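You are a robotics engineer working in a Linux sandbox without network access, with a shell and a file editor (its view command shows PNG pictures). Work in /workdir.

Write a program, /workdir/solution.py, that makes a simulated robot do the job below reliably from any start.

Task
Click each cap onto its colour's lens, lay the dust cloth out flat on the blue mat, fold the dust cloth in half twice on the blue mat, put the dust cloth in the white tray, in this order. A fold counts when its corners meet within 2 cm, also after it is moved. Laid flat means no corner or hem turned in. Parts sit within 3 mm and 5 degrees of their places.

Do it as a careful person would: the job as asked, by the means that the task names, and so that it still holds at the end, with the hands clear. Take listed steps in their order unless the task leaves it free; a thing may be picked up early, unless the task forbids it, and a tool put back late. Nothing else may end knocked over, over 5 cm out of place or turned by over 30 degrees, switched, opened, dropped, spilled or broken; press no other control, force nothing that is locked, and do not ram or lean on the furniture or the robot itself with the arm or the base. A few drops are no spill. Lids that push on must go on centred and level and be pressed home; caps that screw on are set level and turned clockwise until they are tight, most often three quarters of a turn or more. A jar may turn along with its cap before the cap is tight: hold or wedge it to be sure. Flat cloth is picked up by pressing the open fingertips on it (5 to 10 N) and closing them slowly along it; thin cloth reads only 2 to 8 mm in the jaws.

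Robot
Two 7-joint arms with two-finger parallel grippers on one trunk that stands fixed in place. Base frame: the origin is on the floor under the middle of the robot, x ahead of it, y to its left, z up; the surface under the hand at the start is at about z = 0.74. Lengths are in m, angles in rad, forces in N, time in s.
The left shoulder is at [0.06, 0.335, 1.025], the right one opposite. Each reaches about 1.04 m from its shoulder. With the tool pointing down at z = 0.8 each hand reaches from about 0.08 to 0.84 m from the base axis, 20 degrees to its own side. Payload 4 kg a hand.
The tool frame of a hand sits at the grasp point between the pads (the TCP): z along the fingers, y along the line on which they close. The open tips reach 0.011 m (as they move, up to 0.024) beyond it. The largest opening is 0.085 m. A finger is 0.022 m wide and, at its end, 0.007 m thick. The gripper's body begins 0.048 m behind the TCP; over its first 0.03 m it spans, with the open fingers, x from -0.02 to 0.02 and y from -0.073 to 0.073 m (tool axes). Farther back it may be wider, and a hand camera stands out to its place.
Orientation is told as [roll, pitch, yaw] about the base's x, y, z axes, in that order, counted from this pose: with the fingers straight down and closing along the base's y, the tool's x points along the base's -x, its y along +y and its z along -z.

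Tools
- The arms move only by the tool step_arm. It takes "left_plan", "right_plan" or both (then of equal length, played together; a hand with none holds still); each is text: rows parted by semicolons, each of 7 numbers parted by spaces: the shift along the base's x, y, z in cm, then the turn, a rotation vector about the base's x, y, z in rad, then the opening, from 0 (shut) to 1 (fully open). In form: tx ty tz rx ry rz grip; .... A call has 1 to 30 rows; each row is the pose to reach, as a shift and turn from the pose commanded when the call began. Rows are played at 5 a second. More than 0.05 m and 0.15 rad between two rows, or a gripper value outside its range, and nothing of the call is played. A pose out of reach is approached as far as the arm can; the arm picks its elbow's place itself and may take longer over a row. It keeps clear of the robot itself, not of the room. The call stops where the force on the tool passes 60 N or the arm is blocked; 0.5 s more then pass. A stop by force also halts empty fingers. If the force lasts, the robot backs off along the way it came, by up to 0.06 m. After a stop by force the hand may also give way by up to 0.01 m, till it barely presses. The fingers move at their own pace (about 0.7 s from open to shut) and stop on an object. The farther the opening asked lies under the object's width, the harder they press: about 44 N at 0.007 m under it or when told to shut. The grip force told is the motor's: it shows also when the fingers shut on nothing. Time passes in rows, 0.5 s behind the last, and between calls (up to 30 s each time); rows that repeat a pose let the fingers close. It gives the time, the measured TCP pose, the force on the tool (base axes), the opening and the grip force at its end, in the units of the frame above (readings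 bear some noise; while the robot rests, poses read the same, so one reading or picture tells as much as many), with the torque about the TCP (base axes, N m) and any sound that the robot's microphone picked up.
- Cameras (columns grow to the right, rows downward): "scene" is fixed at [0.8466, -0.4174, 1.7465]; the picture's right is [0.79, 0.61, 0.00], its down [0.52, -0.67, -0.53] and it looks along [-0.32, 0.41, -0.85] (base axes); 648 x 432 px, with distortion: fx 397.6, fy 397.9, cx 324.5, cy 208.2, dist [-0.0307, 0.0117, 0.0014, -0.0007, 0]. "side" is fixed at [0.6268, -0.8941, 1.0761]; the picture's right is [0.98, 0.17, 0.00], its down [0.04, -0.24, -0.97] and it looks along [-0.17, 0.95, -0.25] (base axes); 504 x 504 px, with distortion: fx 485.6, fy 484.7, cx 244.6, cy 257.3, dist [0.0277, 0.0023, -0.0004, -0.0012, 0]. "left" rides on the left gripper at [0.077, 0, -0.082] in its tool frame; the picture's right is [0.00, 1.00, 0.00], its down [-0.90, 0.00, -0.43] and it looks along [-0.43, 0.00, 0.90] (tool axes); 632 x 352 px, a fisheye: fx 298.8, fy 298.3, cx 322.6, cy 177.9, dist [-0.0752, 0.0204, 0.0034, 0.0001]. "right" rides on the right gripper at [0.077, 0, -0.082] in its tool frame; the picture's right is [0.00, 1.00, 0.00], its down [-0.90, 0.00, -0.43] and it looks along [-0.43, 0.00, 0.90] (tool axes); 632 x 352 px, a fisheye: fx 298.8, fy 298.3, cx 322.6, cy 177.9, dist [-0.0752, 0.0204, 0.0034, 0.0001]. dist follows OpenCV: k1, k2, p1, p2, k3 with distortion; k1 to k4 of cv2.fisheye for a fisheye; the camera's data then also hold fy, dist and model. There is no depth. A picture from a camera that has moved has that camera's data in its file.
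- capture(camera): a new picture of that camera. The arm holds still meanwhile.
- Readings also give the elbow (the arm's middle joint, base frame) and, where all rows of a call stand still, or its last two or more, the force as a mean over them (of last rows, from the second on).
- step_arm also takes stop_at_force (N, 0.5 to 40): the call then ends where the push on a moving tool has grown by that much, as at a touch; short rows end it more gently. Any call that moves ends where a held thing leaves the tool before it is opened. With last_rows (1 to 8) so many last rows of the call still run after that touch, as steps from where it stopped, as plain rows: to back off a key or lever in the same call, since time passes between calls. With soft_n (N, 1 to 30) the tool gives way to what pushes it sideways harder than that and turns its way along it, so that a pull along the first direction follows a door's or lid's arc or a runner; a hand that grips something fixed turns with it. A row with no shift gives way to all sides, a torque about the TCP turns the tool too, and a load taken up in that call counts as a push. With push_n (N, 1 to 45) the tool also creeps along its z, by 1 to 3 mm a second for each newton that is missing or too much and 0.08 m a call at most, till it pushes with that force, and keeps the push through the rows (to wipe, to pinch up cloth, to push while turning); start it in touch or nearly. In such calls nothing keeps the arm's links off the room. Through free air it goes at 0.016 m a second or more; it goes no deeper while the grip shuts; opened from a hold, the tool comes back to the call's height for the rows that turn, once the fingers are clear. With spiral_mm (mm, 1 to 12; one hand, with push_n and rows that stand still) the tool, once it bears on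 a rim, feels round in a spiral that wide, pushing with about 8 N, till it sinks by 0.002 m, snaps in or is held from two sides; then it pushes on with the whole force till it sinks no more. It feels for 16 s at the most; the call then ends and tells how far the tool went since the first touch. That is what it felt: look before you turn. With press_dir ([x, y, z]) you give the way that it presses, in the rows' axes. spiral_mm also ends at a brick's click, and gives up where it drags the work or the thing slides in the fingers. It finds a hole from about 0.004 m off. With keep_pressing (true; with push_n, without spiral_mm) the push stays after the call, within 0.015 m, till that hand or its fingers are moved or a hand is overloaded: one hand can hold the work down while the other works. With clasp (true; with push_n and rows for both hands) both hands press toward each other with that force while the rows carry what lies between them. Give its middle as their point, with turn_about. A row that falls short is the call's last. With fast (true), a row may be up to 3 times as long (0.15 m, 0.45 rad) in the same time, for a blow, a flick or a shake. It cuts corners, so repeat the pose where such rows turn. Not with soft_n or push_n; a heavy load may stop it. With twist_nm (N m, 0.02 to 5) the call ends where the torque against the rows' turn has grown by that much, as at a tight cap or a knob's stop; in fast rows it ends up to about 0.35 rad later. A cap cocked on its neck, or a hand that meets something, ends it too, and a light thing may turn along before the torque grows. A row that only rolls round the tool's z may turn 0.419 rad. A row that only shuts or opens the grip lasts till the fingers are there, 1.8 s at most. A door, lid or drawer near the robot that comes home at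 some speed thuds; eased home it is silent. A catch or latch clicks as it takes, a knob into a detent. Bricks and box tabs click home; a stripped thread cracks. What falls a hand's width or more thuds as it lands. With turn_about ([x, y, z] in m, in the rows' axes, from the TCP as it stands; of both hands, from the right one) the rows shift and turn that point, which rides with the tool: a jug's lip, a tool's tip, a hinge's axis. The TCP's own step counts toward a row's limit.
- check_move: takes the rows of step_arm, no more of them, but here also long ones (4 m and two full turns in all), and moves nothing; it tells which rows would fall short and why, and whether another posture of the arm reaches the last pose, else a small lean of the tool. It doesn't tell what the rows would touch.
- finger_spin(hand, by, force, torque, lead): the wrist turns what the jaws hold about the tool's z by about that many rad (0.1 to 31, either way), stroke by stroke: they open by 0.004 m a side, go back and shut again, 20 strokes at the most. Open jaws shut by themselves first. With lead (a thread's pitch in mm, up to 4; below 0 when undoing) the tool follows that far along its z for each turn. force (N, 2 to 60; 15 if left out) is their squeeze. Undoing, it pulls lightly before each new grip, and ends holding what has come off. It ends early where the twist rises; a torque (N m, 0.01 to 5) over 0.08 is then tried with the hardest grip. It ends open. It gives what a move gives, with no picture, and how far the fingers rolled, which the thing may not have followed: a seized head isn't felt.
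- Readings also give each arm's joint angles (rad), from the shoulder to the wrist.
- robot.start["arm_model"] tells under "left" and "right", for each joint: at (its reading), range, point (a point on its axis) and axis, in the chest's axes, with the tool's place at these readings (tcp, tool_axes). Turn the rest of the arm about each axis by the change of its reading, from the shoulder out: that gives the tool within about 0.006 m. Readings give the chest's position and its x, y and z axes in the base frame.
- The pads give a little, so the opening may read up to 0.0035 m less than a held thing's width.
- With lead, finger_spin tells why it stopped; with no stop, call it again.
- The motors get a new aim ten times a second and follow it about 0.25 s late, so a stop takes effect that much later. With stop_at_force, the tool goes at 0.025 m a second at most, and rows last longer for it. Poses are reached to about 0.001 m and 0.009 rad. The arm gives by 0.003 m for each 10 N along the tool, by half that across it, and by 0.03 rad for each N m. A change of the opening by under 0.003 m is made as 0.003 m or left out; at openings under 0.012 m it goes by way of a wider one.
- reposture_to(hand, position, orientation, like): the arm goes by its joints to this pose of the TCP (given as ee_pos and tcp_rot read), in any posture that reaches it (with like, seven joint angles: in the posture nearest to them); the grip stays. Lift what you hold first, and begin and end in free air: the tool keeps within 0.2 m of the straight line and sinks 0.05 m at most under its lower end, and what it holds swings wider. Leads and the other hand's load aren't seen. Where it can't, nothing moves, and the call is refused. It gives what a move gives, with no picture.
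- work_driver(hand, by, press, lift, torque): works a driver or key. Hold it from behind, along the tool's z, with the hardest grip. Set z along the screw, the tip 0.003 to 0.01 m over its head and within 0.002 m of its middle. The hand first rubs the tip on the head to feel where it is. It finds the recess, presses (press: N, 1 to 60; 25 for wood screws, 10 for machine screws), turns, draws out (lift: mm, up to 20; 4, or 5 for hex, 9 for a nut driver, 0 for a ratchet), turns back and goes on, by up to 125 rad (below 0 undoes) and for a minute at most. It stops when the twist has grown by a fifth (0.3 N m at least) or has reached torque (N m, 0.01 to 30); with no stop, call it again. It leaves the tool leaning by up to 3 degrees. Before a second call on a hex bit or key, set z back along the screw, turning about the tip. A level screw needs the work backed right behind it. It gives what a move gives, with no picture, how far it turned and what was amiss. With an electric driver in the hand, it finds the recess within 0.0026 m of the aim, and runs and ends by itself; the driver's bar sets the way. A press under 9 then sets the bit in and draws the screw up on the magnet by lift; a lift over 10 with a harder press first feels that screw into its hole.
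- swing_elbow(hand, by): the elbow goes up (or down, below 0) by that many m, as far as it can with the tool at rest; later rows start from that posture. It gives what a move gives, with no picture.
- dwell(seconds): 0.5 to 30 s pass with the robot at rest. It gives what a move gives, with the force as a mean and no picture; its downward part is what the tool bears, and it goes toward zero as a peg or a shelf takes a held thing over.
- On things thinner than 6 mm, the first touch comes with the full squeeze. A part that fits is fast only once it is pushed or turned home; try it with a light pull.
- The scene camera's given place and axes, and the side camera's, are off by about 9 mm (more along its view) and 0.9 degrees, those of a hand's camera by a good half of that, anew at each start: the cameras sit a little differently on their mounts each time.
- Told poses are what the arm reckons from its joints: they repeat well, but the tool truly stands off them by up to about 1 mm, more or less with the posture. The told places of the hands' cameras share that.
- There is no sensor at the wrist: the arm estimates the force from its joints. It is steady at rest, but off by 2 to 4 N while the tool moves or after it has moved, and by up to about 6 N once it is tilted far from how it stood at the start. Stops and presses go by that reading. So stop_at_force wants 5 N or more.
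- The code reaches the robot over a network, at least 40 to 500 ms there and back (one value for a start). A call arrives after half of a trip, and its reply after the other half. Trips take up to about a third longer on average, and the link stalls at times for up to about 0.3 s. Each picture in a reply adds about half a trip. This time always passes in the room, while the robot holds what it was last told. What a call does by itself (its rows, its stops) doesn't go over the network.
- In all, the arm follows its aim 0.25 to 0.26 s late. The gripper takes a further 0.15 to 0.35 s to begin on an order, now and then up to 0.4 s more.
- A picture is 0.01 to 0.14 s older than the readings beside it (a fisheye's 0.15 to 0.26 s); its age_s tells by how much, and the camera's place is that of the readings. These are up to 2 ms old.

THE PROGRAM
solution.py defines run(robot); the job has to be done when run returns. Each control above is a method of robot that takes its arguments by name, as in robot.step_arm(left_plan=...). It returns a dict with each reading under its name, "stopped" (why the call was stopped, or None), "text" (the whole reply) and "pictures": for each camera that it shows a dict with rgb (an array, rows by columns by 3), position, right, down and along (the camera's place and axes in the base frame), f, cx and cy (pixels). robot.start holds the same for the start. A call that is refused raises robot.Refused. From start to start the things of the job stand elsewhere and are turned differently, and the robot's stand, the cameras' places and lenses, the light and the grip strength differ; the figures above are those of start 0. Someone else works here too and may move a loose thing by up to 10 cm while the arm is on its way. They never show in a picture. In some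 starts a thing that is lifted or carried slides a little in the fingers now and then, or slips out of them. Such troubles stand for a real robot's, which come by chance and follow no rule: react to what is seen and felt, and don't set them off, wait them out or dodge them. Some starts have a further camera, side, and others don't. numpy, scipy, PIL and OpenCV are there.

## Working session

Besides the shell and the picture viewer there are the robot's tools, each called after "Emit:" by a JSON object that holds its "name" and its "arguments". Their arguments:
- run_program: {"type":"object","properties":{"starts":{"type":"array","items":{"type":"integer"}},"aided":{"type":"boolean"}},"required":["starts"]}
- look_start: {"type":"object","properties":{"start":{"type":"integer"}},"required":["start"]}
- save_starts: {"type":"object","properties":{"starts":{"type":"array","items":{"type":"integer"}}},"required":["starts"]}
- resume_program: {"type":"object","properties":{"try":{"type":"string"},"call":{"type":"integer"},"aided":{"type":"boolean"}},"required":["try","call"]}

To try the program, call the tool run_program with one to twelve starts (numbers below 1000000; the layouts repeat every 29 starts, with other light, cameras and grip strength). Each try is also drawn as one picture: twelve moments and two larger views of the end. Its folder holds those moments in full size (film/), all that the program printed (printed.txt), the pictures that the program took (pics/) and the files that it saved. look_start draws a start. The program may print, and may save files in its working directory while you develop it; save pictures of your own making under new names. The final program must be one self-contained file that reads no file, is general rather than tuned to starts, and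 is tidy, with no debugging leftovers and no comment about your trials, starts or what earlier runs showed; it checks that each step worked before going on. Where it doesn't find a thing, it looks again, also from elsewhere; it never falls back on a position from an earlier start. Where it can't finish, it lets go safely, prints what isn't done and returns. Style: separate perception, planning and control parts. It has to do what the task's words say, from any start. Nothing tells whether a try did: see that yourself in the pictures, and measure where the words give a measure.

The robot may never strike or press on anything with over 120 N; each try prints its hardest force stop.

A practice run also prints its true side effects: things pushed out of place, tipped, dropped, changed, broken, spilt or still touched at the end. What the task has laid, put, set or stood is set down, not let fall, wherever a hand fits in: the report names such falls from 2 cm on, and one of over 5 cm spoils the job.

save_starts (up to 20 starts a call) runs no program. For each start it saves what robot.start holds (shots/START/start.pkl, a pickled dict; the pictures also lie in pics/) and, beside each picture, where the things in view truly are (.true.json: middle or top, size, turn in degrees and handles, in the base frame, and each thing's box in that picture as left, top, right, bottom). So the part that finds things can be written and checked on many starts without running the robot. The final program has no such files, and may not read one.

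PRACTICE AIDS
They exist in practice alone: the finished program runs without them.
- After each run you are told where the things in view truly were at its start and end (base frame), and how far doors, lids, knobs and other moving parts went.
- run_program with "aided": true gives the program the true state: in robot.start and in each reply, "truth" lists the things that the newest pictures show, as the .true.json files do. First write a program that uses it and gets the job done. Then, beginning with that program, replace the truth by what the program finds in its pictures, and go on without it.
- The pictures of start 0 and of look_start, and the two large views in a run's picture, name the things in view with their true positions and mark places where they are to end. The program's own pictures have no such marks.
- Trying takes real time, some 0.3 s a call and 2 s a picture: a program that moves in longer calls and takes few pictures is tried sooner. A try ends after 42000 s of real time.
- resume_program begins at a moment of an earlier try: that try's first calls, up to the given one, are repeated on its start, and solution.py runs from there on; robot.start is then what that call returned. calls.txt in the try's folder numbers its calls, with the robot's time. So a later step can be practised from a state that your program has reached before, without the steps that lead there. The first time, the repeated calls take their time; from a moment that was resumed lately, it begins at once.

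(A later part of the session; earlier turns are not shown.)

```bash
cd /workdir && cat src/24_clothplan.py
```

```text
# ---------------------------------------------------------------------------
# Planning: where to take hold of the cloth
# ---------------------------------------------------------------------------

SIDE = {"left": 1, "right": -1}
CORNER_INSET = np.array([0.02, 0.013])
CORNER_OPENING = 0.45
# A pinch on the lying cloth: the fingers close at xy, along the edge there.
Nip = namedtuple("Nip", "xy yaw tilt opening")


def overview_pose(hand, mat):
    return Pose(np.array([mat.x - 0.06, mat.y + SIDE[hand] * 0.16, TABLE_Z + 0.33]), tool(SIDE[hand] * np.pi / 2, -0.25), 1)


def aside_pose(hand, mat):
    return Pose(np.array([mat.x - 0.2, SIDE[hand] * 0.45, TABLE_Z + 0.28]), tool(SIDE[hand] * np.pi / 2), 1)


def looking_pose(xy, yaw, height):
    """The pose whose camera looks down on a place, clear of the fingers."""
    return Pose(point(xy + 0.054 * heading(yaw), TABLE_Z + height), tool(yaw, -0.25), 1)


def tray_poses(mat):
    """For each hand, a pose from which its camera sees the table to the left of the mat."""
    beside = mat.middle + [-0.03, mat.width / 2 + 0.14]
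    return {"left": looking_pose(beside, np.pi / 2, 0.3),
            "right": tips_at("right", beside - [0.06, 0.28], 0.27, tool(np.pi / 2, 0.15), 1)}


def nip_at(hand, xy, yaw, opening):
    """The pinch in reach, both fingertips level, that tilts and turns least from a yaw; None where there is none."""
    options = [(turned, tilt) for turned in (0, -0.17, 0.17, -0.35, 0.35) for tilt in np.arange(-0.75, 0.31, 0.025)]
    for turned, tilt in sorted(options, key=lambda option: 0.35 * abs(option[0]) + abs(option[1])):
        nip = Nip(xy, yaw + turned, tilt, opening)
        if wrist_distance(hand, *nip_pose(nip, 0.04)[:2]) <= WRIST_REACH + 0.005:
            return nip
    return None


def nip_pose(nip, height):
    """The pose with the fingers' lowest edges at a height over the pinch."""
    R = tool(nip.yaw, nip.tilt)
    past = FINGER_HALF_WIDTH * np.clip(nip.tilt / 0.3, -1, 1) * np.cos(nip.tilt) * heading(nip.yaw)
    edge = FINGER_HALF_WIDTH * abs(np.sin(nip.tilt))
    return Pose(point(nip.xy + past, MAT_Z + height + edge) - TIP_AHEAD * R[:, 2], R, nip.opening)


def corner_nip(hand, corner):
    """The pinch at a corner, and the turn that brings its trailing edge round toward the robot."""
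    trailing = corner.ahead if hand == "left" else corner.behind
    xy = corner.xy + CORNER_INSET @ [heading(trailing), heading(trailing + SIDE[hand] * np.pi / 2)]
    swing = wrap(np.pi - trailing)

    def room(nip):
        first = winding(hand, nip_pose(nip, 0))
        last = winding(hand, Pose(np.array([0.6, SIDE[hand] * 0.13, 0.85]), tool(nip.yaw + swing), 0))
        return min(abs(wrap(first)), abs(wrap(last)), 0.5) - max(nip.tilt, 0) - 9 * (abs(last - first + swing) > np.pi) - 0.01 * first

    nips = [nip for way in (1, -1) if (nip := nip_at(hand, xy, trailing + way * np.pi / 2, CORNER_OPENING))]
    if not nips:
        return None
    nip = max(nips, key=room)
    return nip._replace(tilt=min(nip.tilt, -0.3)) if hand == "left" else nip, swing


def short_edge(corners):
    """The two corners, by hand, that most likely end one short edge of the cloth, and can be held uncrossed."""
    pairs = []
    for right in corners:
        for left in corners:
            way = left.xy - right.xy
            span, across = np.linalg.norm(way), azimuth(way)
            if 0.11 < span < CLOTH_SIZE[1] + 0.015 and corner_nip("left", left) and corner_nip("right", right):
                twist = abs(wrap(right.ahead - across)) + abs(wrap(left.behind - across - np.pi))
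                crossed = max(0, abs(wrap(across - np.pi / 2)) - 1.6)
                pairs.append((left.flaw + right.flaw + twist + 5 * crossed, len(pairs), {"left": left, "right": right}))
    DEBUG["pairs"] = [round(p[0], 2) for p in sorted(pairs)]  # DEV
    return min(pairs)[2] if pairs else None


# ---------------------------------------------------------------------------
# Planning: ways for the held cloth
# ---------------------------------------------------------------------------

class SpreadPlan:
    """Hangs the cloth by two corners in front of the table and draws it over the edge on to the mat."""

    def __init__(self, corners, mat):
        self.nips, self.swings = ({hand: corner_nip(hand, corners[hand])[k] for hand in HANDS} for k in (0, 1))
        self.origin = np.array([mat.x - mat.length / 2, np.clip(0, mat.y - 0.04, mat.y + 0.04)])
        self.across = azimuth(corners["left"].xy - corners["right"].xy)

    def making_room(self, hand):
        """Where the hand that has its corner waits, leaning away from the other corner."""
        nip = self.nips[hand]
        toward = self.across + (np.pi if hand == "left" else 0)
        return tips_at(hand, nip.xy, 0.03, leaned(tool(nip.yaw), toward, 0.45))

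    def both(self, ahead, height, lean, grip=0.0, share=1.0, half_span=CLOTH_SIZE[1] / 2 - CORNER_INSET[1] - 0.003):
        across = heading(np.pi / 2 + (1 - share) * wrap(self.across - np.pi / 2))
        return {hand: tips_at(hand, self.origin + [ahead, 0] + SIDE[hand] * half_span * across, height,
                              leaned(tool(self.nips[hand].yaw + share * self.swings[hand]), 0, lean), grip)
                for hand in HANDS}

    def hang(self):
        return [self.both(0.13, 0.18, 0, share=0.6, half_span=0.12), self.both(0.03, 0.36, -0.25), self.both(-0.045, 0.36, -0.3)]

    def lay(self):
        """Ends with a small step back, so that the leading hem does not roll under."""
        return [self.both(-0.045, 0.30, -0.3), self.both(0.025, 0.28, -0.15), self.both(0.265, 0.06, 0.25),
                self.both(0.425, 0.035, 0.3), self.both(0.415, 0.007, 0.3)]

    def release(self):
        return [self.both(0.415, 0.05, 0.3, 0.3)]


def loose_end(outline, mat, toward):
    """A hand, and its pinch on the part of the cloth that juts out farthest toward an azimuth."""
    inner = outline.chart.xy[outline.depths > min(0.02, 0.7 * outline.depths.max())]
    for xy in inner[np.argsort(-inner @ heading(toward))][::50]:
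        hand = "left" if xy[1] > mat.y else "right"
        if xy[0] > mat.x - mat.length / 2 + 0.015 and (nip := nip_at(hand, xy, SIDE[hand] * np.pi / 2, CORNER_OPENING)):
            return hand, nip
    raise Trouble("no part of the cloth is in reach")


def trailing_way(hand, pose, mat):
    """Lets the cloth hang out from one hand, and trails it down across the mat."""
    R = tool(azimuth(-pose.R[:, 0]))
    stops = [(tips_of(pose)[:2] - mat.middle, 0.36), ([-0.05, -0.1 * SIDE[hand]], 0.4), ([0.02, 0.17 * SIDE[hand]], 0.015)]
    return [{hand: tips_at(hand, mat.middle + xy, height, R)} for xy, height in stops]


def stroke(hand, start, end):
    """The shut fingertips' places at the two ends of a slide."""
    nip = nip_at(hand, max(start, end, key=lambda xy: np.linalg.norm(xy - SHOULDER[hand][:2])), np.pi, 0)
    if nip is None:
        raise Trouble("a corner is out of reach")
    return [nip._replace(xy=xy, tilt=min(nip.tilt, -0.3)) for xy in (start, end)]


def drawing_strokes(outline, mat):
    """Strokes that draw the cloth by two corners to the mat's free end: it gets taut, and what is turned under rolls out."""
    sheet = outline.sheet(CLOTH_SIZE)
    end = 1 if sheet.x < mat.x else -1
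    goal = np.array([mat.x + end * (mat.length / 2 - 0.012), np.clip(sheet.y, mat.y - 0.07, mat.y + 0.07)])
    strokes = {}
    for hand in HANDS:
        outward = np.array([end, SIDE[hand]])
        corner, inset = outline.border[np.argmax(outline.border @ (outward @ sheet.axes))], 0.013 * outward @ sheet.axes
        strokes[hand] = stroke(hand, corner - inset, goal + [0, SIDE[hand] * (CLOTH_SIZE[1] / 2 + 0.004)] - inset)
    return strokes


EDGE_INSET = 0.02
EDGE_OPENING = 0.5
FOLD_YAW = np.radians(20)
OVERHANG = 0.033


class FirstFoldPlan:
    """Lifts the cloth by the middles of its long edges, so that it hangs in halves, and lays it down aslant.

    The two left corners end up just over the table's edge, where a finger can get under both.
    """

    def __init__(self, corners, mat, table_edge):
        near_right, far_right, far_left, near_left = corners
        self.nips = {}
        for hand, near, far in (("left", near_left, far_left), ("right", near_right, far_right)):
            yaw = azimuth(far - near) + SIDE[hand] * np.pi / 2
            self.nips[hand] = nip_at(hand, (near + far) / 2 - EDGE_INSET * heading(yaw), yaw, EDGE_OPENING)
        self.half_span = np.linalg.norm(self.nips["left"].xy - self.nips["right"].xy) / 2 - 0.001
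        overhanging = np.array([table_edge - OVERHANG, min(0.15, mat.y + 0.17)])
        self.goal = Rectangle(*(overhanging + HALF_SIZE * [0.5, -0.5] @ Rectangle(0, 0, FOLD_YAW, 0, 0).axes), FOLD_YAW, *HALF_SIZE)

    def both(self, ahead, height, lean, grip=0.0):
        crease = self.goal.length / 2 - 0.0235 + ahead
        return {hand: tips_at(hand, self.goal.middle + np.array([crease, SIDE[hand] * self.half_span]) @ self.goal.axes, height,
                              leaned(tool(FOLD_YAW + SIDE[hand] * np.pi / 2), FOLD_YAW, -lean), grip) for hand in HANDS}

    def hang(self):
        return [self.both(0, 0.2, 0.1), self.both(-0.27, 0.2, 0.25), self.both(-0.26, 0.14, 0.25)]

    def lay(self):
        return [self.both(-0.056, 0.04, 0.3), self.both(0, 0.01, 0.45)]

    def release(self):
        return [{"right": self.both(0.025, 0.05, 0.45, 0.3)["right"]}]


SCOOP_INSET = 0.016
SCOOP_LEAN = 1.35
SCOOP_OPENING = 0.6
SCOOP_LOSS = 0.016
LANDING_LEAN = -0.15
# Shares of the way across, and the hands' heights there: just enough to peel the cloth up to its middle.
FLIP_ARC = ([0, 0.025, 0.1, 0.25, 0.4, 0.6, 0.8, 0.95], [0.01, 0.047, 0.081, 0.106, 0.099, 0.073, 0.047, 0.031])


class Scoop:
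    """Takes the layers that hang over the table's edge at a place of their hem: one finger comes up from below."""

    def __init__(self, hand, hem, yaw, table_edge, lean=SCOOP_LEAN):
        self.hand, self.yaw, self.lean, self.along = hand, yaw, lean, heading(yaw)
        self.overhang = (table_edge - 0.01 - hem[0]) / self.along[0]
        self.spot = hem + self.overhang * self.along

    def axes(self, lean, roll=0.0):
        return turn(self.yaw * UP) @ leaned(tool(np.pi / 2 - roll), 0, lean)

    def lower_finger_at(self, back, z, R=None, grip=SCOOP_OPENING):
        R = self.axes(SCOOP_LEAN) if R is None else R
        upward = R[:, 1] * np.sign(R[2, 1])
        tip = point(self.spot - back * self.along, z)
        return {self.hand: Pose(tip + upward * grip * FULL_OPENING / 2 - tip_ahead(grip) * R[:, 2], R, grip)}

    def approach(self):
        return [self.lower_finger_at(back, TABLE_Z + height) for back, height in ((0.04, 0.02), (0.035, -0.031), (0, -0.031))]

    def close(self):
        return [self.lower_finger_at(0.002, TABLE_Z - 0.005),
                *(self.lower_finger_at(0.003, TABLE_Z + 0.008, self.axes(self.lean), grip) for grip in (0.4, 0.25, 0.1, 0, 0, 0))]


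class SecondFoldPlan:
    """The right hand takes the overhanging corners and turns them over; the left, still on the crease, goes along."""

    def __init__(self, half, table_edge):
        self.half = half
        self.along, across = half.axes
        self.scoop = Scoop("right", half.corners[3] - SCOOP_INSET * across, half.yaw, table_edge)

    def approach(self):
        """Rolls the wrist the way round that leaves it room for the fold."""
        scoop = self.scoop
        return [{"right": tips_at("right", [0.45, scoop.spot[1] - 0.1], 0.17, tool(-np.pi / 2), SCOOP_OPENING)},
                scoop.lower_finger_at(0.01, TABLE_Z + 0.12, scoop.axes(0.9, np.pi)),
                {"right": Pose(point(scoop.spot - 0.03 * self.along, TABLE_Z + 0.12), scoop.axes(1.0, np.pi / 2), SCOOP_OPENING)},
                scoop.lower_finger_at(0.03, TABLE_Z + 0.08, scoop.axes(1.1)), *scoop.approach()]

    def over(self, held, corner, share, height, least_lean=0.7):
        """Both hands a share of the way from where they held the upper half to over the lower half's corners."""
        span = (held["left"] - held["right"]) @ self.along - 0.003
        inserted = self.scoop.overhang - SCOOP_LOSS
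        landings = {"right": [inserted, 0.02], "left": [inserted + span, 0.023]}
        right, left = (held[hand] + share * (corner.middle + landings[hand] @ corner.axes - held[hand]) for hand in landings)
        roll = min(np.pi, 1.2 * np.arccos(1 - 2 * share))
        R = turn((corner.yaw - self.half.yaw) * UP) @ self.scoop.axes(max(least_lean, SCOOP_LEAN - 0.5 * roll), roll)
        return {"right": Pose(point(right, MAT_Z + 0.003 + height) - TIP_AHEAD * R[:, 2], R, 0),
                "left": tips_at("left", left, height - 0.014 * np.sin(roll),
                                leaned(tool(corner.yaw + np.pi / 2 + roll), corner.yaw, -0.45))}

    def flip(self, held):
        corner = Rectangle(*self.half.corners[0], self.half.yaw, 0, 0)
        return [self.over(held, corner, share, np.interp(share, *FLIP_ARC))
                for share in (1 - np.cos(np.linspace(0, 2.7, 21))) / 2]

    def land(self, held, corner):
        return [self.over(held, corner, 1, 0.022, 0.5), self.over(held, corner, 1, 0.009, LANDING_LEAN)]

    def release(self, poses):
        """The right hand's front finger stays over the corners while the other one opens away from them."""
        left, right = poses["left"], poses["right"]
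        pin = point(tips_of(right), MAT_Z + 0.007)
        ways = [Pose(pin - grip * FULL_OPENING / 2 * right.R[:, 1] - tip_ahead(grip) * right.R[:, 2], right.R, grip)
                for grip in (0, 0.15, 0.2, 0.25, 0.3, 0.35, 0.4, 0.4, 0.4)]
        return [*({"right": pose} for pose in ways), {"right": ways[-1]._replace(p=ways[-1].p + 0.04 * UP)},
                {"left": tips_at("left", tips_of(left)[:2] + 0.025 * self.along, 0.05, left.R, 0.3)}]


SHIFT_OPENING = 0.7
STOW_YAW = -0.15
HOLD_INSET = 0.033
HOLD_LEAN = 0.85


def shifting(folded, goal, spot):
    """Both open fingertips of the left hand press on the layers at a spot, so that these turn and slide as one."""
    places = (Rectangle(*np.average([folded, goal], 0, [1 - share, share])) for share in (0, 0, *np.linspace(0, 1, 18), 1))
    return {"left": [tips_at("left", place.middle + spot @ place.axes, 0.002, tool(place.yaw + np.pi), SHIFT_OPENING)
                     for place in places]}


class StowPlan:
    """The left hand slides the folded cloth over the table's edge, takes all four layers by their corners, and lays it in the tray."""

    def __init__(self, folded, table_edge):
        self.folded = folded
        hem = np.array([table_edge - OVERHANG, np.clip(folded.y - 0.02, -0.15, 0.1)])
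        middle = hem + (QUARTER_SIZE / 2 - [0, HOLD_INSET]) @ Rectangle(0, 0, STOW_YAW, 0, 0).axes
        self.goal = Rectangle(*middle, STOW_YAW, *QUARTER_SIZE)
        self.scoop = Scoop("left", hem, STOW_YAW, table_edge, HOLD_LEAN)

    def to_edge(self):
        return shifting(self.folded, self.goal, np.array([-0.041, -0.025]))

    def approach(self):
        return [self.scoop.lower_finger_at(0.03, TABLE_Z + 0.1, self.scoop.axes(0.8)), *self.scoop.approach()]

    def hang(self):
        return [{"left": tips_at("left", self.scoop.spot + ahead * self.scoop.along, height, self.scoop.axes(lean))}
                for ahead, height, lean in ((0.01, 0.06, HOLD_LEAN), (0.06, 0.16, 0.7), (0.13, 0.27, 0.6))]

    @staticmethod
    def at(tray, ahead, height, grip=0.0):
        aside = np.interp(ahead, [-0.08, 0.085], [-0.036, -0.008])
        return {"left": tips_at("left", tray.middle + [ahead, aside] @ tray.axes, height,
                                leaned(tool(tray.yaw + np.pi / 2), tray.yaw, 0.6), grip, TRAY_FLOOR_Z)}

    def carry(self, tray):
        return [self.at(tray, 0, 0.27)]

    def lay(self, tray):
        return [self.at(tray, *stop) for stop in ((0.085, 0.25), (0.085, 0.18), (0.02, 0.12), (-0.055, 0.05), (-0.078, 0.014))]

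    def release(self, tray):
        return [self.at(tray, -0.09, 0.065, 0.25)]
```

```bash
cd /workdir && cat src/22_capplan.py src/40_capjob.py src/35_site.py src/60_run.py src/21_survey.py
```

```text
# ---------------------------------------------------------------------------
# Planning: how to hold a cap
# ---------------------------------------------------------------------------

CAP_TILT = 0.25
CAP_PLAY = 0.007


class Obstacles:
    """What stands on the table besides the caps: low clutter, the lenses, and tall things behind them."""

    def __init__(self, chart, cluttered, lenses, caps):
        self.chart, self.lenses = chart, lenses
        for cap in caps:
            cluttered = cluttered & (np.linalg.norm(chart.xy - cap.xy, axis=2) > cap.radius + 0.005)
        behind = chart.xy[..., 0] > max(lens.x for lens in lenses) + 0.065
        self.to_low = ndimage.distance_transform_edt(~cluttered) * chart.cell
        self.to_tall = ndimage.distance_transform_edt(~(cluttered & behind)) * chart.cell

    def clearance(self, middles, radii, caps):
        """The least clearance of some balls from these things and some caps."""
        xy = middles[:, :2]
        charted = np.clip(xy, self.chart.xy[0, 0], self.chart.xy[-1, -1])
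        sides = [(self.chart.read(self.to_low, charted), TABLE_Z + 0.035),
                 (self.chart.read(self.to_tall, charted), TABLE_Z + 0.26)]
        sides += [(np.linalg.norm(xy - lens.xy, axis=1) - lens.band, lens.top + 0.004) for lens in self.lenses]
        sides += [(np.linalg.norm(xy - cap.xy, axis=1) - cap.radius, TABLE_Z + 0.02) for cap in caps]
        return min((np.hypot(side.clip(0), (middles[:, 2] - top).clip(0)) - radii).min() for side, top in sides)


def finger_balls(grip):
    """Balls (x, y, z, radius) in the tool frame round the fingers at an opening."""
    half = grip * FULL_OPENING / 2
    pads = [[x, half + 0.004, z, 0.005] for x in (-0.007, 0, 0.007) for z in (0.017, 0.005)]
    one = np.array(pads + [[0, half + 0.008, -0.01, 0.012], [0, half + 0.014, -0.03, 0.016]])
    return np.vstack([one, one * [1, -1, 1, 1]])


def cap_pose(middle, yaw, grip):
    """The pose in which the fingers hold a cap whose underside is at this point."""
    R = tool(yaw, CAP_TILT)
    lowest = FINGER_HALF_WIDTH * np.sin(CAP_TILT) + 0.001
    return Pose(middle + lowest * UP - tip_ahead(grip) * R[:, 2], R, grip)


def cap_grip(cap):
    return 2 * (cap.radius + CAP_PLAY) / FULL_OPENING


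def pressing_pose(top, yaw):
    """The pose with the shut fingertips flat on a point."""
    return Pose(top + TIP_AHEAD * UP, tool(yaw), 0)


def best_yaw(hand, pose_at, clearance, wound):
    """The yaw whose pose keeps the hand clear and in reach, and rolls the wrist little from a winding."""
    def merit(yaw):
        pose = pose_at(yaw)
        shape = np.vstack([finger_balls(pose.grip), HAND_BALLS[3:]])
        roll = winding(hand, pose)
        reach = WRIST_REACH - wrist_distance(hand, point(pose.p, TABLE_Z + 0.1), pose.R)
        room = clearance(pose.p + shape[:, :3] @ pose.R.T, shape[:, 3])
        return (min(room, 0.008) + 5 * min(reach, 0) + 0.05 * min(abs(wrap(roll)) - 0.45, 0)
                - 0.001 * abs(roll - wound))

    yaw = max(np.arange(-np.pi, np.pi, 0.1), key=merit)
    DEBUG["yaw"] = "yaw %.1f merit %.0f" % (yaw, 1000 * merit(yaw))  # DEV
    return yaw


# ---------------------------------------------------------------------------
# Control: the caps
# ---------------------------------------------------------------------------

DOWNWARD = [0, 0, -1]


class Capping:
    """The right hand puts each cap on its lens."""

    hand = "right"

    def __init__(self, arms, site):
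        self.arms, self.mat = arms, site.mats[self.hand]
        front, side = self.mat.x - self.mat.length / 2, self.mat.y - self.mat.width / 2
        chart = Chart((front - 0.03, side - 0.4), (front + 0.44, side + 0.03), 0.002)
        views = site.views[self.hand][1:]
        self.lenses = find_lenses(views, chart, self.mat)
        if len(self.lenses) < len(CAP_COLOURS):
            site.visit({self.hand: search_poses(self.mat, (front + 0.1, side - 0.05))[:3]})
            self.lenses = {**find_lenses(site.views[self.hand][-3:], chart, self.mat), **self.lenses}
        if not self.lenses:
            raise Trouble("the lenses are not in sight")
        lenses = list(self.lenses.values())
        self.caps = {colour: cap for colour in CAP_COLOURS if (cap := agreed_cap(views, colour, lenses))}
        self.obstacles = Obstacles(chart, clutter(views, chart) & (chart.xy[..., 0] > front), lenses, self.caps.values())
        self.carry_z = max(lens.top for lens in lenses) + 0.018
        # The middle of the held cap's underside, in the tool frame.
        self.offset = None

    def cap_all(self):
        """Gives the colours that are left undone."""
        return [colour for colour in CAP_COLOURS if colour not in self.lenses or not self.cap(colour)]

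    def cap(self, colour):
        for _ in range(8):
            try:
                self.pick(colour)
                self.put_on(colour)
                return True
            except Trouble as trouble:
                print(f"{colour} cap: {trouble}")
                log("TROUBLE", colour, trouble)  # DEV
                with suppress(Trouble):
                    self.let_go(colour)
        return False

    def let_go(self, colour):
        if self.arms.holds(self.hand):
            self.put_back(colour)
        self.rise()

    def move(self, pose, **options):
        return self.arms.follow([{self.hand: pose}], **options)

    def set_grip(self, grip):
        self.move(self.arms.pose(self.hand)._replace(grip=grip))

    def look(self):
        return self.arms.look(self.hand)[0]

    def rise(self):
        now = self.arms.pose(self.hand)
        self.move(now._replace(p=point(now.p, max(now.p[2], self.carry_z + TIP_AHEAD + 0.003))))

    def yaw_for(self, colour, pose_at):
        others = [cap for name, cap in self.caps.items() if name != colour]
        return best_yaw(self.hand, pose_at, lambda *shape: self.obstacles.clearance(*shape, others),
                        self.arms.winding(self.hand))

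    def search(self, colour):
        """Looks from above, and from several places, for a cap that is not where it was."""
        self.rise()
        near = self.caps.pop(colour).xy if colour in self.caps else self.lenses[colour].xy
        poses = search_poses(self.mat, near)
        poses[:2] = sorted(poses[:2], key=lambda pose: abs(winding(self.hand, pose) - self.arms.winding(self.hand)))
        for pose in poses:
            self.arms.travel({self.hand: pose})
            view = self.look()
            self.caps.update({name: found[0] for name in [*self.caps, colour]
                              if (found := find_caps(view, name, self.lenses.values()))})
            if colour in self.caps:
                return
        raise Trouble("it is not in sight")

    def pick(self, colour):
        if colour not in self.caps:
            self.search(colour)
        cap = self.caps[colour]
        grip, middle = cap_grip(cap), point(cap.xy, TABLE_Z)
        yaw = self.yaw_for(colour, lambda yaw: cap_pose(middle, yaw, grip))
        log(colour, cap, DEBUG["yaw"])  # DEV
        self.arms.travel({self.hand: cap_pose(point(cap.xy, self.carry_z), yaw, grip)})
        if not self.grasp(colour, middle, yaw):
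            self.search(colour)
            raise Trouble("it was not between the fingers")
        self.rise()

    def grasp(self, colour, middle, yaw):
        """Lowers the open fingers round a cap and shuts them if it is still there; tells whether they have it."""
        cap = self.caps[colour]
        down = cap_pose(middle, yaw, 2 * cap.radius / FULL_OPENING)._replace(grip=cap_grip(cap))
        self.move(down._replace(p=down.p + 0.025 * UP))
        self.move(down, stop_at_force=8)
        middle = middle + max(0, self.arms.pose(self.hand).p[2] - down.p[2] - 0.001) * UP
        there = cap_near(self.look(), colour, middle, cap.radius)
        log(" grasp", middle, there, DEBUG.get("held"))  # DEV
        if there is None or np.linalg.norm(there - middle) > 0.005:
            return False
        self.clasp(middle)
        there = cap_near(self.look(), colour, middle, cap.radius)
        if there is None or abs(self.arms.width(self.hand) - 2 * cap.radius) > 0.004:
            self.set_grip(down.grip)
            return False
        self.note_offset(there)
        return True

    def note_offset(self, middle):
        pose = self.arms.pose(self.hand)
        self.offset = (middle - pose.p) @ pose.R

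    def clasp(self, middle):
        self.note_offset(middle)
        self.set_grip(0)

    def held_at(self, middle, R):
        return Pose(middle - R @ self.offset, R, 0)

    def put_on(self, colour):
        """Carries the held cap to its lens and clicks it on."""
        lens, cap = self.lenses[colour], self.caps[colour]
        grip = cap_grip(cap)
        R = tool(self.yaw_for(colour, lambda yaw: cap_pose(point(lens.xy, lens.top + 0.015), yaw, grip)), CAP_TILT)
        above = point(lens.xy, self.carry_z)
        self.arms.travel({self.hand: self.held_at(above, R)})
        there = cap_near(self.look(), colour, above, cap.radius)
        log(" carry", DEBUG["yaw"], "slid", there is not None and there - above, DEBUG["held"], self.arms.width(self.hand))  # DEV
        if self.arms.width(self.hand) < cap.radius:
            self.set_grip(grip)
            self.search(colour)
            raise Trouble("it left the fingers on the way")
        if there is None or np.linalg.norm(there - above) > 0.0035:
            raise Trouble("it has slid in the fingers")
        snaps = self.arms.snaps
        if not self.seat(lens, R):
            raise Trouble("it did not find its seat")
        self.set_grip(grip)
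        self.rise()
        if self.arms.snaps == snaps:
            self.press_home(colour)
        seat = cap_seat(self.look(), colour, lens)
        log(" seat", self.arms.snaps - snaps, seat, DEBUG["seat"], true_cap(self.arms, colour))  # DEV
        if seat == "home" or seat == "proud" and self.arms.snaps > snaps:
            del self.caps[colour]
        elif seat == "proud":
            self.take_off(colour)
            raise Trouble("it sat askew")
        else:
            self.search(colour)
            raise Trouble("it is not on its lens")

    def seat(self, lens, R):
        """Feels for the barrel with the held cap; tells whether the cap has sunk over it."""
        for _ in range(2):
            self.move(self.held_at(point(lens.xy, lens.top + 0.003), R))
            self.arms.play({self.hand: [self.arms.pose(self.hand)] * 12}, push_n=14, press_dir=DOWNWARD, spiral_mm=5)
            depth = lens.top - (self.arms.pose(self.hand).p + R @ self.offset)[2]
            log(" push depth %.4f" % depth, self.arms.force(self.hand)[2], [l[-28:] for l in self.arms.reading["text"].splitlines() if "went since" in l], str(self.arms.reading["stopped"])[30:75])  # DEV
            if depth > 0.005:
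                return True
        return False

    def put_back(self, colour):
        """Sets the held cap down where it was first taken from, which levels it again."""
        self.rise()
        middle, grip = point(self.caps[colour].xy, TABLE_Z), cap_grip(self.caps[colour])
        R = tool(self.yaw_for(colour, lambda yaw: cap_pose(middle, yaw, grip)), CAP_TILT)
        self.arms.travel({self.hand: self.held_at(point(middle, self.carry_z), R)})
        self.move(self.held_at(middle + 0.025 * UP, R))
        self.move(self.held_at(middle - 0.004 * UP, R), stop_at_force=8)
        self.set_grip(grip)
        self.search(colour)

    def take_off(self, colour):
        """Lifts a cap that sits askew off its lens and sets it down."""
        lens, grip = self.lenses[colour], cap_grip(self.caps[colour])
        middle = point(lens.xy, lens.shoulder + 0.004)
        pose = cap_pose(middle, self.yaw_for(colour, lambda yaw: cap_pose(middle + 0.025 * UP, yaw, grip)), grip)
        self.arms.travel({self.hand: pose._replace(p=pose.p + 0.04 * UP)})
        self.move(pose, stop_at_force=8)
        self.clasp(middle)
        self.put_back(colour)

    def press_home(self, colour):
        """Presses on a cap with the shut fingertips, harder each time, till it snaps."""
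        lens, snaps = self.lenses[colour], self.arms.snaps
        top = point(lens.xy, lens.shoulder + CAP_HEIGHT + 0.002)
        yaw = self.yaw_for(colour, lambda yaw: pressing_pose(top + 0.015 * UP, yaw))
        self.set_grip(0)
        self.arms.travel({self.hand: pressing_pose(top + 0.015 * UP, yaw)})
        self.move(pressing_pose(top - 0.01 * UP, yaw), stop_at_force=8)
        self.arms.play({self.hand: [self.arms.pose(self.hand)] * 10}, push_n=45, press_dir=DOWNWARD, keep_pressing=True)
        log(" press", self.arms.snaps - snaps, self.arms.force(self.hand) / 1000, self.arms.pose(self.hand).p - top)  # DEV
        if self.arms.snaps == snaps:
            now = self.arms.pose(self.hand)
            with suppress(Trouble):
                self.move(now._replace(p=now.p - 0.0035 * UP), step=0.001)
            log(" more", self.arms.snaps - snaps, self.arms.force(self.hand) / 1000, self.arms.pose(self.hand).p - top)  # DEV
        self.move(pressing_pose(top + 0.02 * UP, yaw))
        self.move(cap_pose(top + 0.025 * UP, yaw, 1))


# ---------------------------------------------------------------------------
# Control: looking round
# ---------------------------------------------------------------------------

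class Site:
    """The fixed things of the workplace, measured from several sides by both hand cameras."""

    def __init__(self, arms):
        self.arms = arms
        self.views = {hand: [View(arms.robot.start["pictures"][hand], arms.mounts[hand])] for hand in HANDS}
        for hand in HANDS:
            if arms.reading[hand + "_joint angles"][1] < 0:
                arms.straighten(hand, arms.pose(hand))
        self.mat = self.first_sight_of_mat()
        self.visit(survey_poses(self.mat))
        self.mats = {hand: calibrate(self.views[hand], self.mat) for hand in HANDS}
        self.mat = Rectangle(*np.mean(list(self.mats.values()), 0))
        self.table_edge = table_front(self.views["right"], self.mats["right"]) or table_front(self.views["left"], self.mats["left"])

    def visit(self, poses):
        """Takes a picture from each pose, in the order that rolls the wrists least."""
        ordered = {hand: sorted(stops, key=lambda pose: abs(winding(hand, pose) - self.arms.winding(hand)))
                   for hand, stops in poses.items()}
        for stop in zip(*ordered.values()):
            self.arms.travel(dict(zip(ordered, stop)))
            for hand, view in zip(ordered, self.arms.look(*ordered)):
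                self.views[hand].append(view)

    def first_sight_of_mat(self):
        try:
            return rough_mat([self.views[hand][0] for hand in HANDS])
        except Trouble:
            self.visit({hand: [Pose(np.array([0.5, side * 0.2, 1.1]), tool(side * 0.4), 1)]
                        for hand, side in zip(HANDS, (1, -1))})
            return rough_mat([self.views[hand][-1] for hand in HANDS])



# ---------------------------------------------------------------------------
# The job
# ---------------------------------------------------------------------------

def cap_lenses(arms, site):
    """Gives the colours that are left undone."""
    try:
        return Capping(arms, site).cap_all()
    except Trouble as trouble:
        print(f"caps: {trouble}")
        return CAP_COLOURS


def run(robot):
    arms = Arms(robot)
    try:
        site = Site(arms)
    except Trouble as trouble:
        print(f"Not done: any of the job, as {trouble}.")
        return
    save_site(arms, site)  # DEV
    undone = [f"the {colour} cap" for colour in cap_lenses(arms, site)]
    log("CAPS", undone, arms.reading["time_s"])  # DEV
    undone += ClothWork(arms, site).finish()
    print(f"Not done: {', '.join(undone)}." if undone else "Done: the lenses are capped and the folded cloth is in the tray.")
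    log("DONE", undone, arms.reading["time_s"])  # DEV

def survey_poses(mat):
    """For each hand, poses that show its side of the mat, and what stands there, from four sides."""
    front = mat.x - mat.length / 2
    stops = {"left": [(0.12, -0.05, 0.20, 0.6), (0.18, -0.05, 0.29, np.pi / 2),
                      (0.15, -0.01, 0.19, np.pi), (0.15, 0.05, 0.28, 4.5)],
             "right": [(0.16, 0.075, 0.25, -0.7), (0.20, 0.115, 0.17, -np.pi / 2),
                       (0.20, 0.035, 0.25, np.pi), (0.19, 0.035, 0.18, np.pi / 2)]}
    return {hand: [Pose(np.array([front + ahead, mat.y + side * (mat.width / 2 + out), TABLE_Z + height]), tool(yaw), 1)
                   for ahead, out, height, yaw in stops[hand]] for hand, side in zip(HANDS, (1, -1))}


def search_poses(mat, near):
    """Poses from which the right hand looks for a lost thing: round a place first, then farther afield."""
    front = mat.x - mat.length / 2
    side = mat.y - mat.width / 2
    places = [near, near, (front + 0.2, side - 0.1), (front + 0.1, side - 0.3), (front + 0.15, side + 0.1)]
    yaws = [-np.pi / 2, np.pi / 2, np.pi, -np.pi / 2, -np.pi / 2]
    return [Pose(np.array([np.clip(x, front, front + 0.2), y, TABLE_Z + 0.24]), tool(yaw), 1) for (x, y), yaw in zip(places, yaws)]
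```

```bash
cd /workdir && cat src/16_cloth.py src/90_dev.py exp/r19.py exp/full.py exp/a3.py
```

```text
# ---------------------------------------------------------------------------
# Perception: the cloth
# ---------------------------------------------------------------------------

CLOTH_SIZE = np.array([0.398, 0.298])
HALF_SIZE = CLOTH_SIZE / [2, 1]
QUARTER_SIZE = CLOTH_SIZE / 2
HALF_PLAY = 0.006
QUARTER_PLAY = 0.015
# A corner of an outline: the azimuths of its edges, counter-clockwise ahead and behind, and how far from square it is.
Corner = namedtuple("Corner", "xy ahead behind flaw")


def cloth_and_bare(view, mat):
    """The pixels that show the cloth, and those that show what it lies on. On the mat, all that is warm is cloth."""
    rows, columns = view.hsv.shape[:2]
    coarse = view.on_level(view.bearings(np.mgrid[2:columns:4, 2:rows:4].T), MAT_Z)
    on_mat = cv2.resize(mat.outside(coarse).reshape(-1, (columns + 1) // 4), (columns, rows)) < -0.006
    blue = view.paint("mat")
    lit = view.hsv[..., 2] > 0.7 * np.median(np.append(view.hsv[..., 2][blue & on_mat], 0.4))
    table = view.paint("table") & (view.hsv[..., 1] < 0.33) & ~on_mat
    return view.paint("cloth") | view.paint("warm") & on_mat & lit, (blue | table) & lit


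def cloth_rim(view, mat):
    """The exact points where a view shows the cloth ending on what it lies on."""
    cloth, bare = cloth_and_bare(view, mat)
    pixels = view.edges("cloth")
    pixels = pixels[within(grown(cloth, 3) & grown(bare, 4), pixels)]
    return view.on_level(view.bearings(pixels), MAT_Z + 0.002) if len(pixels) else np.zeros((0, 2))


def off_middle(view, mat, xy, outward):
    """How far a place near an edge of the cloth is from that edge's middle; 0 where its ends do not show."""
    rim = cloth_rim(view, mat)
    out, along = Rectangle(0, 0, outward, 0, 0).axes @ (rim[mat.outside(rim) < -0.015] - xy).T
    ends = [along[(np.abs(out + 0.012) < 0.016) & (way * along > 0.08)] for way in (1, -1)]
    DEBUG["ends"] = [np.median(end) for end in ends if len(end)]  # DEV
    return abs(np.mean([np.median(end) for end in ends])) if min(map(len, ends)) > 5 else 0


def lower_corner(view, near, axes):
    """Where an edge of the lying cloth ends, also in a hand's shadow. The axes point inward: across the edge, and along it."""
    red, _, blue = np.moveaxis(view.smooth, -1, 0)
    warmth = (red - blue) / (red + blue + 0.05)
    pixels = edges(warmth, 0.3)
    pixels = pixels[within(grown(warmth > 0.25, 3) & grown(grown(warmth < -0.1, -1), 4), pixels)]
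    rim = (view.on_level(view.bearings(pixels), MAT_Z + 0.003) - near) @ axes.T if len(pixels) else pixels
    x, y = rim[np.all(np.abs(rim - [0, 0.025]) < [0.03, 0.06], axis=1)].T
    if len(x) < 50:
        raise Trouble("the lower half is not in sight")
    inward, slope = fit(lambda values: x - values[0] - values[1] * y, [0, 0], [0.02, 0.2], narrowing(0.02, 0.001))
    end = y[np.abs(x - inward - slope * y) < 0.005].min() + 0.002
    return near + [inward + slope * end, end] @ axes


class Outline:
    """The cloth's outline from above, as some views agree on it."""

    def __init__(self, views, mat):
        self.mat = mat
        self.chart = chart = Chart(mat.middle - [0.36, 0.42], mat.middle + [0.26, 0.62], 0.002)
        drawn = np.max([chart.draw(view, np.dstack(cloth_and_bare(view, mat)), MAT_Z) for view in views], 0)
        found = patches(grown(grown((drawn[..., 0] > 0.3) & (drawn[..., 1] < 0.8), -1), 1), 1500)
        if not found:
            raise Trouble("the cloth is not in sight")
        self.mask = ndimage.binary_fill_holes(grown(grown(found[0], 2), -2))
        self.area = self.mask.sum() * chart.cell ** 2
        self.depths = chart.cell * np.where(self.mask, ndimage.distance_transform_edt(self.mask) - 0.5,
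                                            0.5 - ndimage.distance_transform_edt(~self.mask))
        cells = max(cv2.findContours(np.uint8(self.mask), cv2.RETR_EXTERNAL, cv2.CHAIN_APPROX_NONE)[0], key=len)
        self.border = evenly(chart.place(cells[:, 0, ::-1]), chart.cell)
        rim = np.vstack([cloth_rim(view, mat) for view in views])
        self.rim = rim[np.abs(self.depth(rim)) < 0.005]

    def depth(self, xy):
        """How far points lie inside the outline; below 0 outside."""
        charted = np.clip(xy, self.chart.xy[1, 1], self.chart.xy[-2, -2])
        return self.chart.read(self.depths, charted) - np.linalg.norm(xy - charted, axis=-1)

    def corners(self):
        """The outline's points that may be corners of the cloth, in counter-clockwise order."""
        ahead, behind = (np.roll(self.border, shift, 0) - self.border for shift in (-10, 10))
        angles = (np.arctan2(*behind.T[::-1]) - np.arctan2(*ahead.T[::-1])) % (2 * np.pi)
        sharpest = (angles == ndimage.minimum_filter1d(angles, 17, mode="wrap")) & (angles < 2.25)
        found = []
        for index in np.nonzero(sharpest)[0]:
            sides = [line_through(self.border[(index + way * np.arange(3, 15)) % len(angles)]) for way in (1, -1)]
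            (first, ahead, bent), (second, behind, more_bent) = sides
            share = np.linalg.lstsq(np.array([ahead, -behind]).T, second - first, rcond=None)[0][0]
            xy = first + share * ahead
            if np.linalg.norm(xy - self.border[index]) > 0.008:
                xy = self.border[index]
            skew = abs(wrap(azimuth(behind) - azimuth(ahead) - np.pi / 2))
            found.append(Corner(xy, azimuth(ahead), azimuth(behind), skew + 200 * (bent + more_bent)))
        return found

    def sheet(self, size, guess=None, beyond=0.0):
        """The rectangle of about this size that fits the part of the outline beyond some x."""
        guess = guess or Rectangle.around(self.border)
        rim = self.rim[self.rim[:, 0] > beyond]
        return Rectangle(*fit(lambda values: Rectangle(*values).outside(rim), [*guess[:3], *size],
                              [0.02, 0.02, 0.1, 0.01, 0.01], narrowing(0.02, 0.002)))

    def corner_near(self, xy, radius, flaw=9.0):
        """The squarest corner near a place, or None."""
        near = [corner for corner in self.corners() if np.linalg.norm(corner.xy - xy) < radius and corner.flaw < flaw]
        return min(near, key=lambda corner: corner.flaw, default=None)

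    def least_spans(self, corners):
        """The least length and the least width between facing points of the edges that join four corners."""
        count = len(self.border)
        ends = [np.linalg.norm(self.border - xy, axis=1).argmin() for xy in corners]
        sides = [self.border[np.int32(first + np.linspace(0.04, 0.96, 24) * ((last - first) % count)) % count]
                 for first, last in zip(ends, np.roll(ends, -1))]
        return np.array([np.linalg.norm(sides[k] - sides[k + 2][::-1], axis=1).min() for k in (1, 0)])

    def flat_corners(self):
        """The cloth's corners if it lies flat on the mat, lengthwise, with nothing turned in; else None."""
        corners = [self.corner_near(xy, 0.025, 0.55) for xy in self.sheet(CLOTH_SIZE).corners]
        DEBUG["flat"] = ["%.2f" % k.flaw if k else "-" for k in corners]  # DEV
        if None in corners:
            return None
        corners = np.array([corner.xy for corner in corners])
        DEBUG["flat"] += [self.least_spans(corners), self.mat.outside(corners).max()]  # DEV
        flat = np.all(self.least_spans(corners) > CLOTH_SIZE - [0.008, 0.012]) and self.mat.outside(corners).max() < 0.002
        return corners if flat else None

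    def fits(self, sheet, size, play, beyond=0.0):
        """Whether, within some play, a sheet fitted to the outline has the size that it should and nothing juts out from it."""
        off = sheet.outside(self.rim[self.rim[:, 0] > beyond])
        DEBUG["fits"] = (np.array(sheet[3:]) - size, np.percentile(off, [2, 10, 50, 90, 98]), len(off))  # DEV
        return len(off) > 50 and np.all(np.abs(sheet[3:] - size) < play) and np.percentile(off, 96) < play

    def matches(self, view, xy, radius):
        """Whether a later view, also one from close by, shows the cloth round a place as it was."""
        cloth, bare = (mask[::4, ::4].ravel() for mask in cloth_and_bare(view, self.mat))
        rays = view.bearings(np.argwhere(np.ones(view.hsv[::4, ::4, 0].shape))[:, ::-1] * 4)
        depths = [self.depth(view.on_level(rays, MAT_Z + height)) for height in (0, 0.01, 0.02, 0.03)]
        near = np.linalg.norm(view.on_level(rays, MAT_Z) - xy, axis=1) < radius
        wrong = cloth & (np.max(depths, 0) < -0.007) | bare & (depths[0] > 0.007)
        DEBUG["match"] = "%.3f" % ((wrong & near).sum() / ((cloth | bare) & near).sum())  # DEV
        return (wrong & near).sum() < 0.03 * ((cloth | bare) & near).sum()


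def evenly(loop, spacing):
    """A closed line smoothed, turned counter-clockwise and evenly spaced."""
    loop = ndimage.gaussian_filter1d(loop, 1, axis=0, mode="wrap")
    if cv2.contourArea(np.float32(loop), oriented=True) < 0:
        loop = loop[::-1]
    loop = np.vstack([loop, loop[:1]])
    way = np.append(0, np.cumsum(np.linalg.norm(np.diff(loop, axis=0), axis=1)))
    return np.column_stack([np.interp(np.arange(0, way[-1], spacing), way, values) for values in loop.T])


def line_through(points):
    """The middle of some points, their direction from the first to the last, and their scatter across it."""
    middle = points.mean(0)
    _, spreads, (way, _) = np.linalg.svd(points - middle)
    return middle, way * np.sign(way @ (points[-1] - points[0])), spreads[1] / np.sqrt(len(points))

import time as _time
_T=[_time.time()]
QUIET=[True]
def log_step(A,rows,options):
    r=A.reading; gap=min(hand_gap(*[rows[h][k] if h in rows else A.pose(h) for h in HANDS]) for k in range(len(next(iter(rows.values())))))
    odd=['GAP %.3f'%gap]*(gap<0.015)+[l[:150] for l in r['text'].split('\n') if 'out of reach' in l or l.startswith('heard') and 'snap' not in l]
    for h in rows:
        j=r[h+'_joint angles']
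        if j[1]<0.2 or abs(j[0])>1.8 or abs(j[6])>2.95: odd.append('%s joints %s'%(h,j))
    if QUIET[0] and not odd and (not r['stopped'] or 'spiral_mm' in options or 'left the tool' in r['stopped']): return
    log('  STEP t=%.1f'%r['time_s'],(r['stopped'] or '')[:110],odd or '',' | '.join('%s %s F%s w%.4f'%(h[0],r[h+'_ee_pos'],r[h+'_force'],r[h+'_width']) for h in rows))
def truth(r):
    return {t['name']:t for t in (r.get('truth') or [])}
def true_corners(A,show=True):
    c=truth(A.reading).get('dust cloth')
    if not c: return None
    k=np.array(c['own_corners'])
    if show: print('  CLOTH',c['own_corners'],c['lies_open'],c['top_z'],{f'{i}{j}':int(round(1000*np.linalg.norm(k[i]-k[j]))) for i in range(4) for j in range(i)})
    return k
def pinch(A,tg,g0=0.55,force=7,n=10,shift=None,g1=0):
    A.follow([{h:tips_at(h,xy,0.035,R,g0) for h,(xy,R) in tg.items()},{h:tips_at(h,xy,0.002,R,g0) for h,(xy,R) in tg.items()}])
    rows={}
    for h in tg:
        p=A.pose(h); s=shift[h] if shift else np.zeros(3)
        rows[h]=[p]*2+[Pose(p.p+s*k/n,p.R,g0+(g1-g0)*k/n) for k in range(1,n+1)]+[Pose(p.p+s,p.R,g1)]
    return A.play(rows,push_n=force)
def chk(A,hand,poses):
    now=A.pose(hand)
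    plan="; ".join(" ".join("%.4f"%v for v in [*(100*(p.p-now.p)),*turn_between(now.R,p.R),p.grip]) for p in poses)
    t=A.robot.check_move(**{hand+'_plan':plan})['text']
    return 'ok' if t.startswith('every') else t[26:200]
def lower_tip_at(p,R,grip):
    w=grip*FULL_OPENING; n=R[:,1]*np.sign(R[2,1])
    return Pose(np.array(p)+n*w/2-(TIP_AHEAD-0.013*grip**2)*R[:,2],R,grip)

np.set_printoptions(precision=4,suppress=True,legacy='1.25')
def _fmt(a):
    if isinstance(a,(float,np.floating)): return '%.4f'%a
    if isinstance(a,np.ndarray): return '['+' '.join('%.0f'%(1000*x) if abs(x)>0.02 else '%.1f'%(1000*x) for x in a.ravel())+']'
    if isinstance(a,(tuple,list)): return '('+' '.join(_fmt(x) for x in a)+')'
    return str(a)
_LOG=[None]
def log(*a):
    if _LOG[0] is None: _LOG[0]=open('log.txt','w')
    _LOG[0].write(' '.join(_fmt(x) for x in a)+'\n'); _LOG[0].flush()
def true_cap(A,c):
    t=truth(A.reading).get(c+' lens cap'); return t and (np.array(t['centre']),t['tilt'])
def log_cloth(A,tag):
    c=truth(A.reading).get('dust cloth')
    if not c: return None
    k=np.array(c['own_corners']); d={f'{i}{j}':int(round(1000*np.linalg.norm(k[i]-k[j]))) for i in range(4) for j in range(i)}
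    near=' '.join('%s:%d'%(a,b) for a,b in d.items() if b<100)
    log(' CLOTH',tag,'t%.0f'%A.reading['time_s'],*(k[:2] if near.count(':')>1 else k),near,'open %.2f'%c['lies_open'],'top %.3f'%c['top_z'])
    return k
def rel(A,hand,p):
    q=A.pose(hand); return (p-tips_of(q))@q.R
def rel_near(A,hand):
    k=true_corners(A,0)
    if k is None: return ''
    t=tips_of(A.pose(hand)); i=np.linalg.norm(k-t,axis=1).argmin(); return ('%s c%d w%.1f'%(hand[0],i,1000*A.width(hand)),rel(A,hand,k[i]))
def true_ends(A,hand):
    k=true_corners(A,0)
    if k is None: return ''
    t=tips_of(A.pose(hand)); i=np.argsort(np.abs(k[:,1]-t[1]))[:2]
    return [rel(A,hand,k[j]) for j in i]
def save_site(A,S):
    import pickle
    pickle.dump(dict(mounts=A.mounts,mat=tuple(S.mat),mats={h:tuple(m) for h,m in S.mats.items()},edge=S.table_edge,model=A.robot.start['arm_model']),open('site.pkl','wb'))
def load_site(robot,name):
    import pickle
    d=pickle.load(open(f'/workdir/runs/{name}/site.pkl','rb')); robot.start.setdefault('pictures',{}); robot.start['arm_model']=d['model']
    A=Arms(robot); A.mounts=d['mounts']; S=Site.__new__(Site); S.arms=A; S.mat=Rectangle(*d['mat']); S.mats={h:Rectangle(*m) for h,m in d['mats'].items()}; S.table_edge=d['edge']
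    for h in HANDS:
        if A.width(h)<0.007: A.grip[h]=0
    return A,S
def resumed(robot):
    import glob,pickle,os
    t=robot.start['time_s']; p=np.array(robot.start['left_ee_pos'])
    found=[f for f in sorted(glob.glob('/workdir/runs/*_start*/site.pkl'))[-40:] if os.path.exists(f[:-8]+'calls.txt') and any(l.split()[3]=='dwell' and abs(float(l.split()[1])-t)<0.06 for l in open(f[:-8]+'calls.txt') if len(l.split())>3)
           and abs(pickle.load(open(f,'rb'))['mat'][1]-truth(robot.start)['blue mat']['top'][1])<0.01]
    log('site',t,[f.split('/')[-2] for f in found]); A,S=load_site(robot,found[0].split('/')[-2]); save_site(A,S); return A,S
def variant(options):
    import os
    f='/workdir/exp/counter'; k=int(open(f).read()); open(f,'w').write(str(k+1)); v=options[k%len(options)]; log('VARIANT',k,v); return v
def log_stack(A,tag,lower):
    k=true_corners(A,0)
    if k is not None: log(' ',tag,*((k[:,:2]-lower.middle)@lower.axes.T))
def peek(A,hand,T,phi,elev=0.6,d=0.16):
    R=tool(phi,np.pi/2-elev-0.445); cam=np.array(T)-d*np.array([np.cos(elev)*np.cos(phi),np.cos(elev)*np.sin(phi),-np.sin(elev)])
    g=Pose(cam-R@[0.077,0,-0.082],R,1); up=g._replace(p=g.p+0.08*UP)
    A.travel({hand:up}); A.follow([{hand:g}]); v=A.look(hand)[0]; A.follow([{hand:up}]); return v
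def gaps(A,tag,ref):
    k=true_corners(A,0)
    if k is None: return
    log('  ',tag,*((k[1:,:2]-k[0,:2])@Rectangle(0,0,ref,0,0).axes.T),'max %.0f'%(1000*np.linalg.norm(k[:,None]-k[None],axis=2).max()),'w%.1f'%(1000*A.width('left')))
def half_goal(S):
    o=np.array([S.table_edge-OVERHANG,min(0.15,S.mat.y+0.17)]); return Rectangle(*(o+HALF_SIZE*[0.5,-0.5]@Rectangle(0,0,FOLD_YAW,0,0).axes),FOLD_YAW,*HALF_SIZE)
def corner_seen(W,half):
    left,right=(lower_corner(view,near,half.axes*[[-SIDE[hand]],[1]]) for hand,view,near in zip(HANDS,W.arms.look(*HANDS),half.corners[[1,0]]))
    return Rectangle(*right,azimuth(left-right),0,0)
def run(robot):
    A,S=resumed(robot); W=ClothWork(A,S)
    try:
        half=W.halved(half_goal(S)); plan=SecondFoldPlan(half,S.table_edge); W.scoop_up(plan)
        held={h:tips_of(A.pose(h))[:2] for h in HANDS}; ways=plan.flip(held); ref=Rectangle(*half.corners[0],half.yaw,0,0)
        for a,b in ((0,9),(9,12),(12,15),(15,18),(18,21)):
            A.follow(ways[a:b],step=0.045); log_stack(A,'row %d'%b,ref); A.look('left','right','scene')
        corner=corner_seen(W,half); log('rot %.1f'%np.degrees(corner.yaw-half.yaw))
        landing=plan.land(held,corner)
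        A.follow(landing[:1],step=0.015); log_stack(A,'land1',corner); A.follow(landing[1:],step=0.015); log_stack(A,'land2',corner); A.look('left','right','scene')
        rel_=plan.release(landing[-1]); A.follow(rel_[:-2],step=0.015); log_stack(A,'opened',corner);  A.follow(rel_[-2:-1],step=0.015); log_stack(A,'r up',corner); A.look('left','right','scene')
        A.follow(rel_[-1:],step=0.015); log_stack(A,'l up',corner); A.look('left','right','scene')
    except Exception as t:
        import traceback; log('CRASH',traceback.format_exc()[-600:])
CLOTH_TRIES=4
_run=run
def run(robot):
    try: _run(robot)
    except Exception as e:
        import traceback; log('CRASH',traceback.format_exc()[-900:])
CLOTH_TRIES=1
def run(robot):
    try:
        A=Arms(robot); S=Site(A); save_site(A,S); W=ClothWork(A,S); DEBUG['lenient']=1
        TUNE['more'],TUNE['scale']=variant([(0.008,1.0),(0.002,1.06),(0.01,1.06)])
        log('DONE',W.finish())
    except Exception as e:
        import traceback; log('CRASH',traceback.format_exc()[-600:])
```

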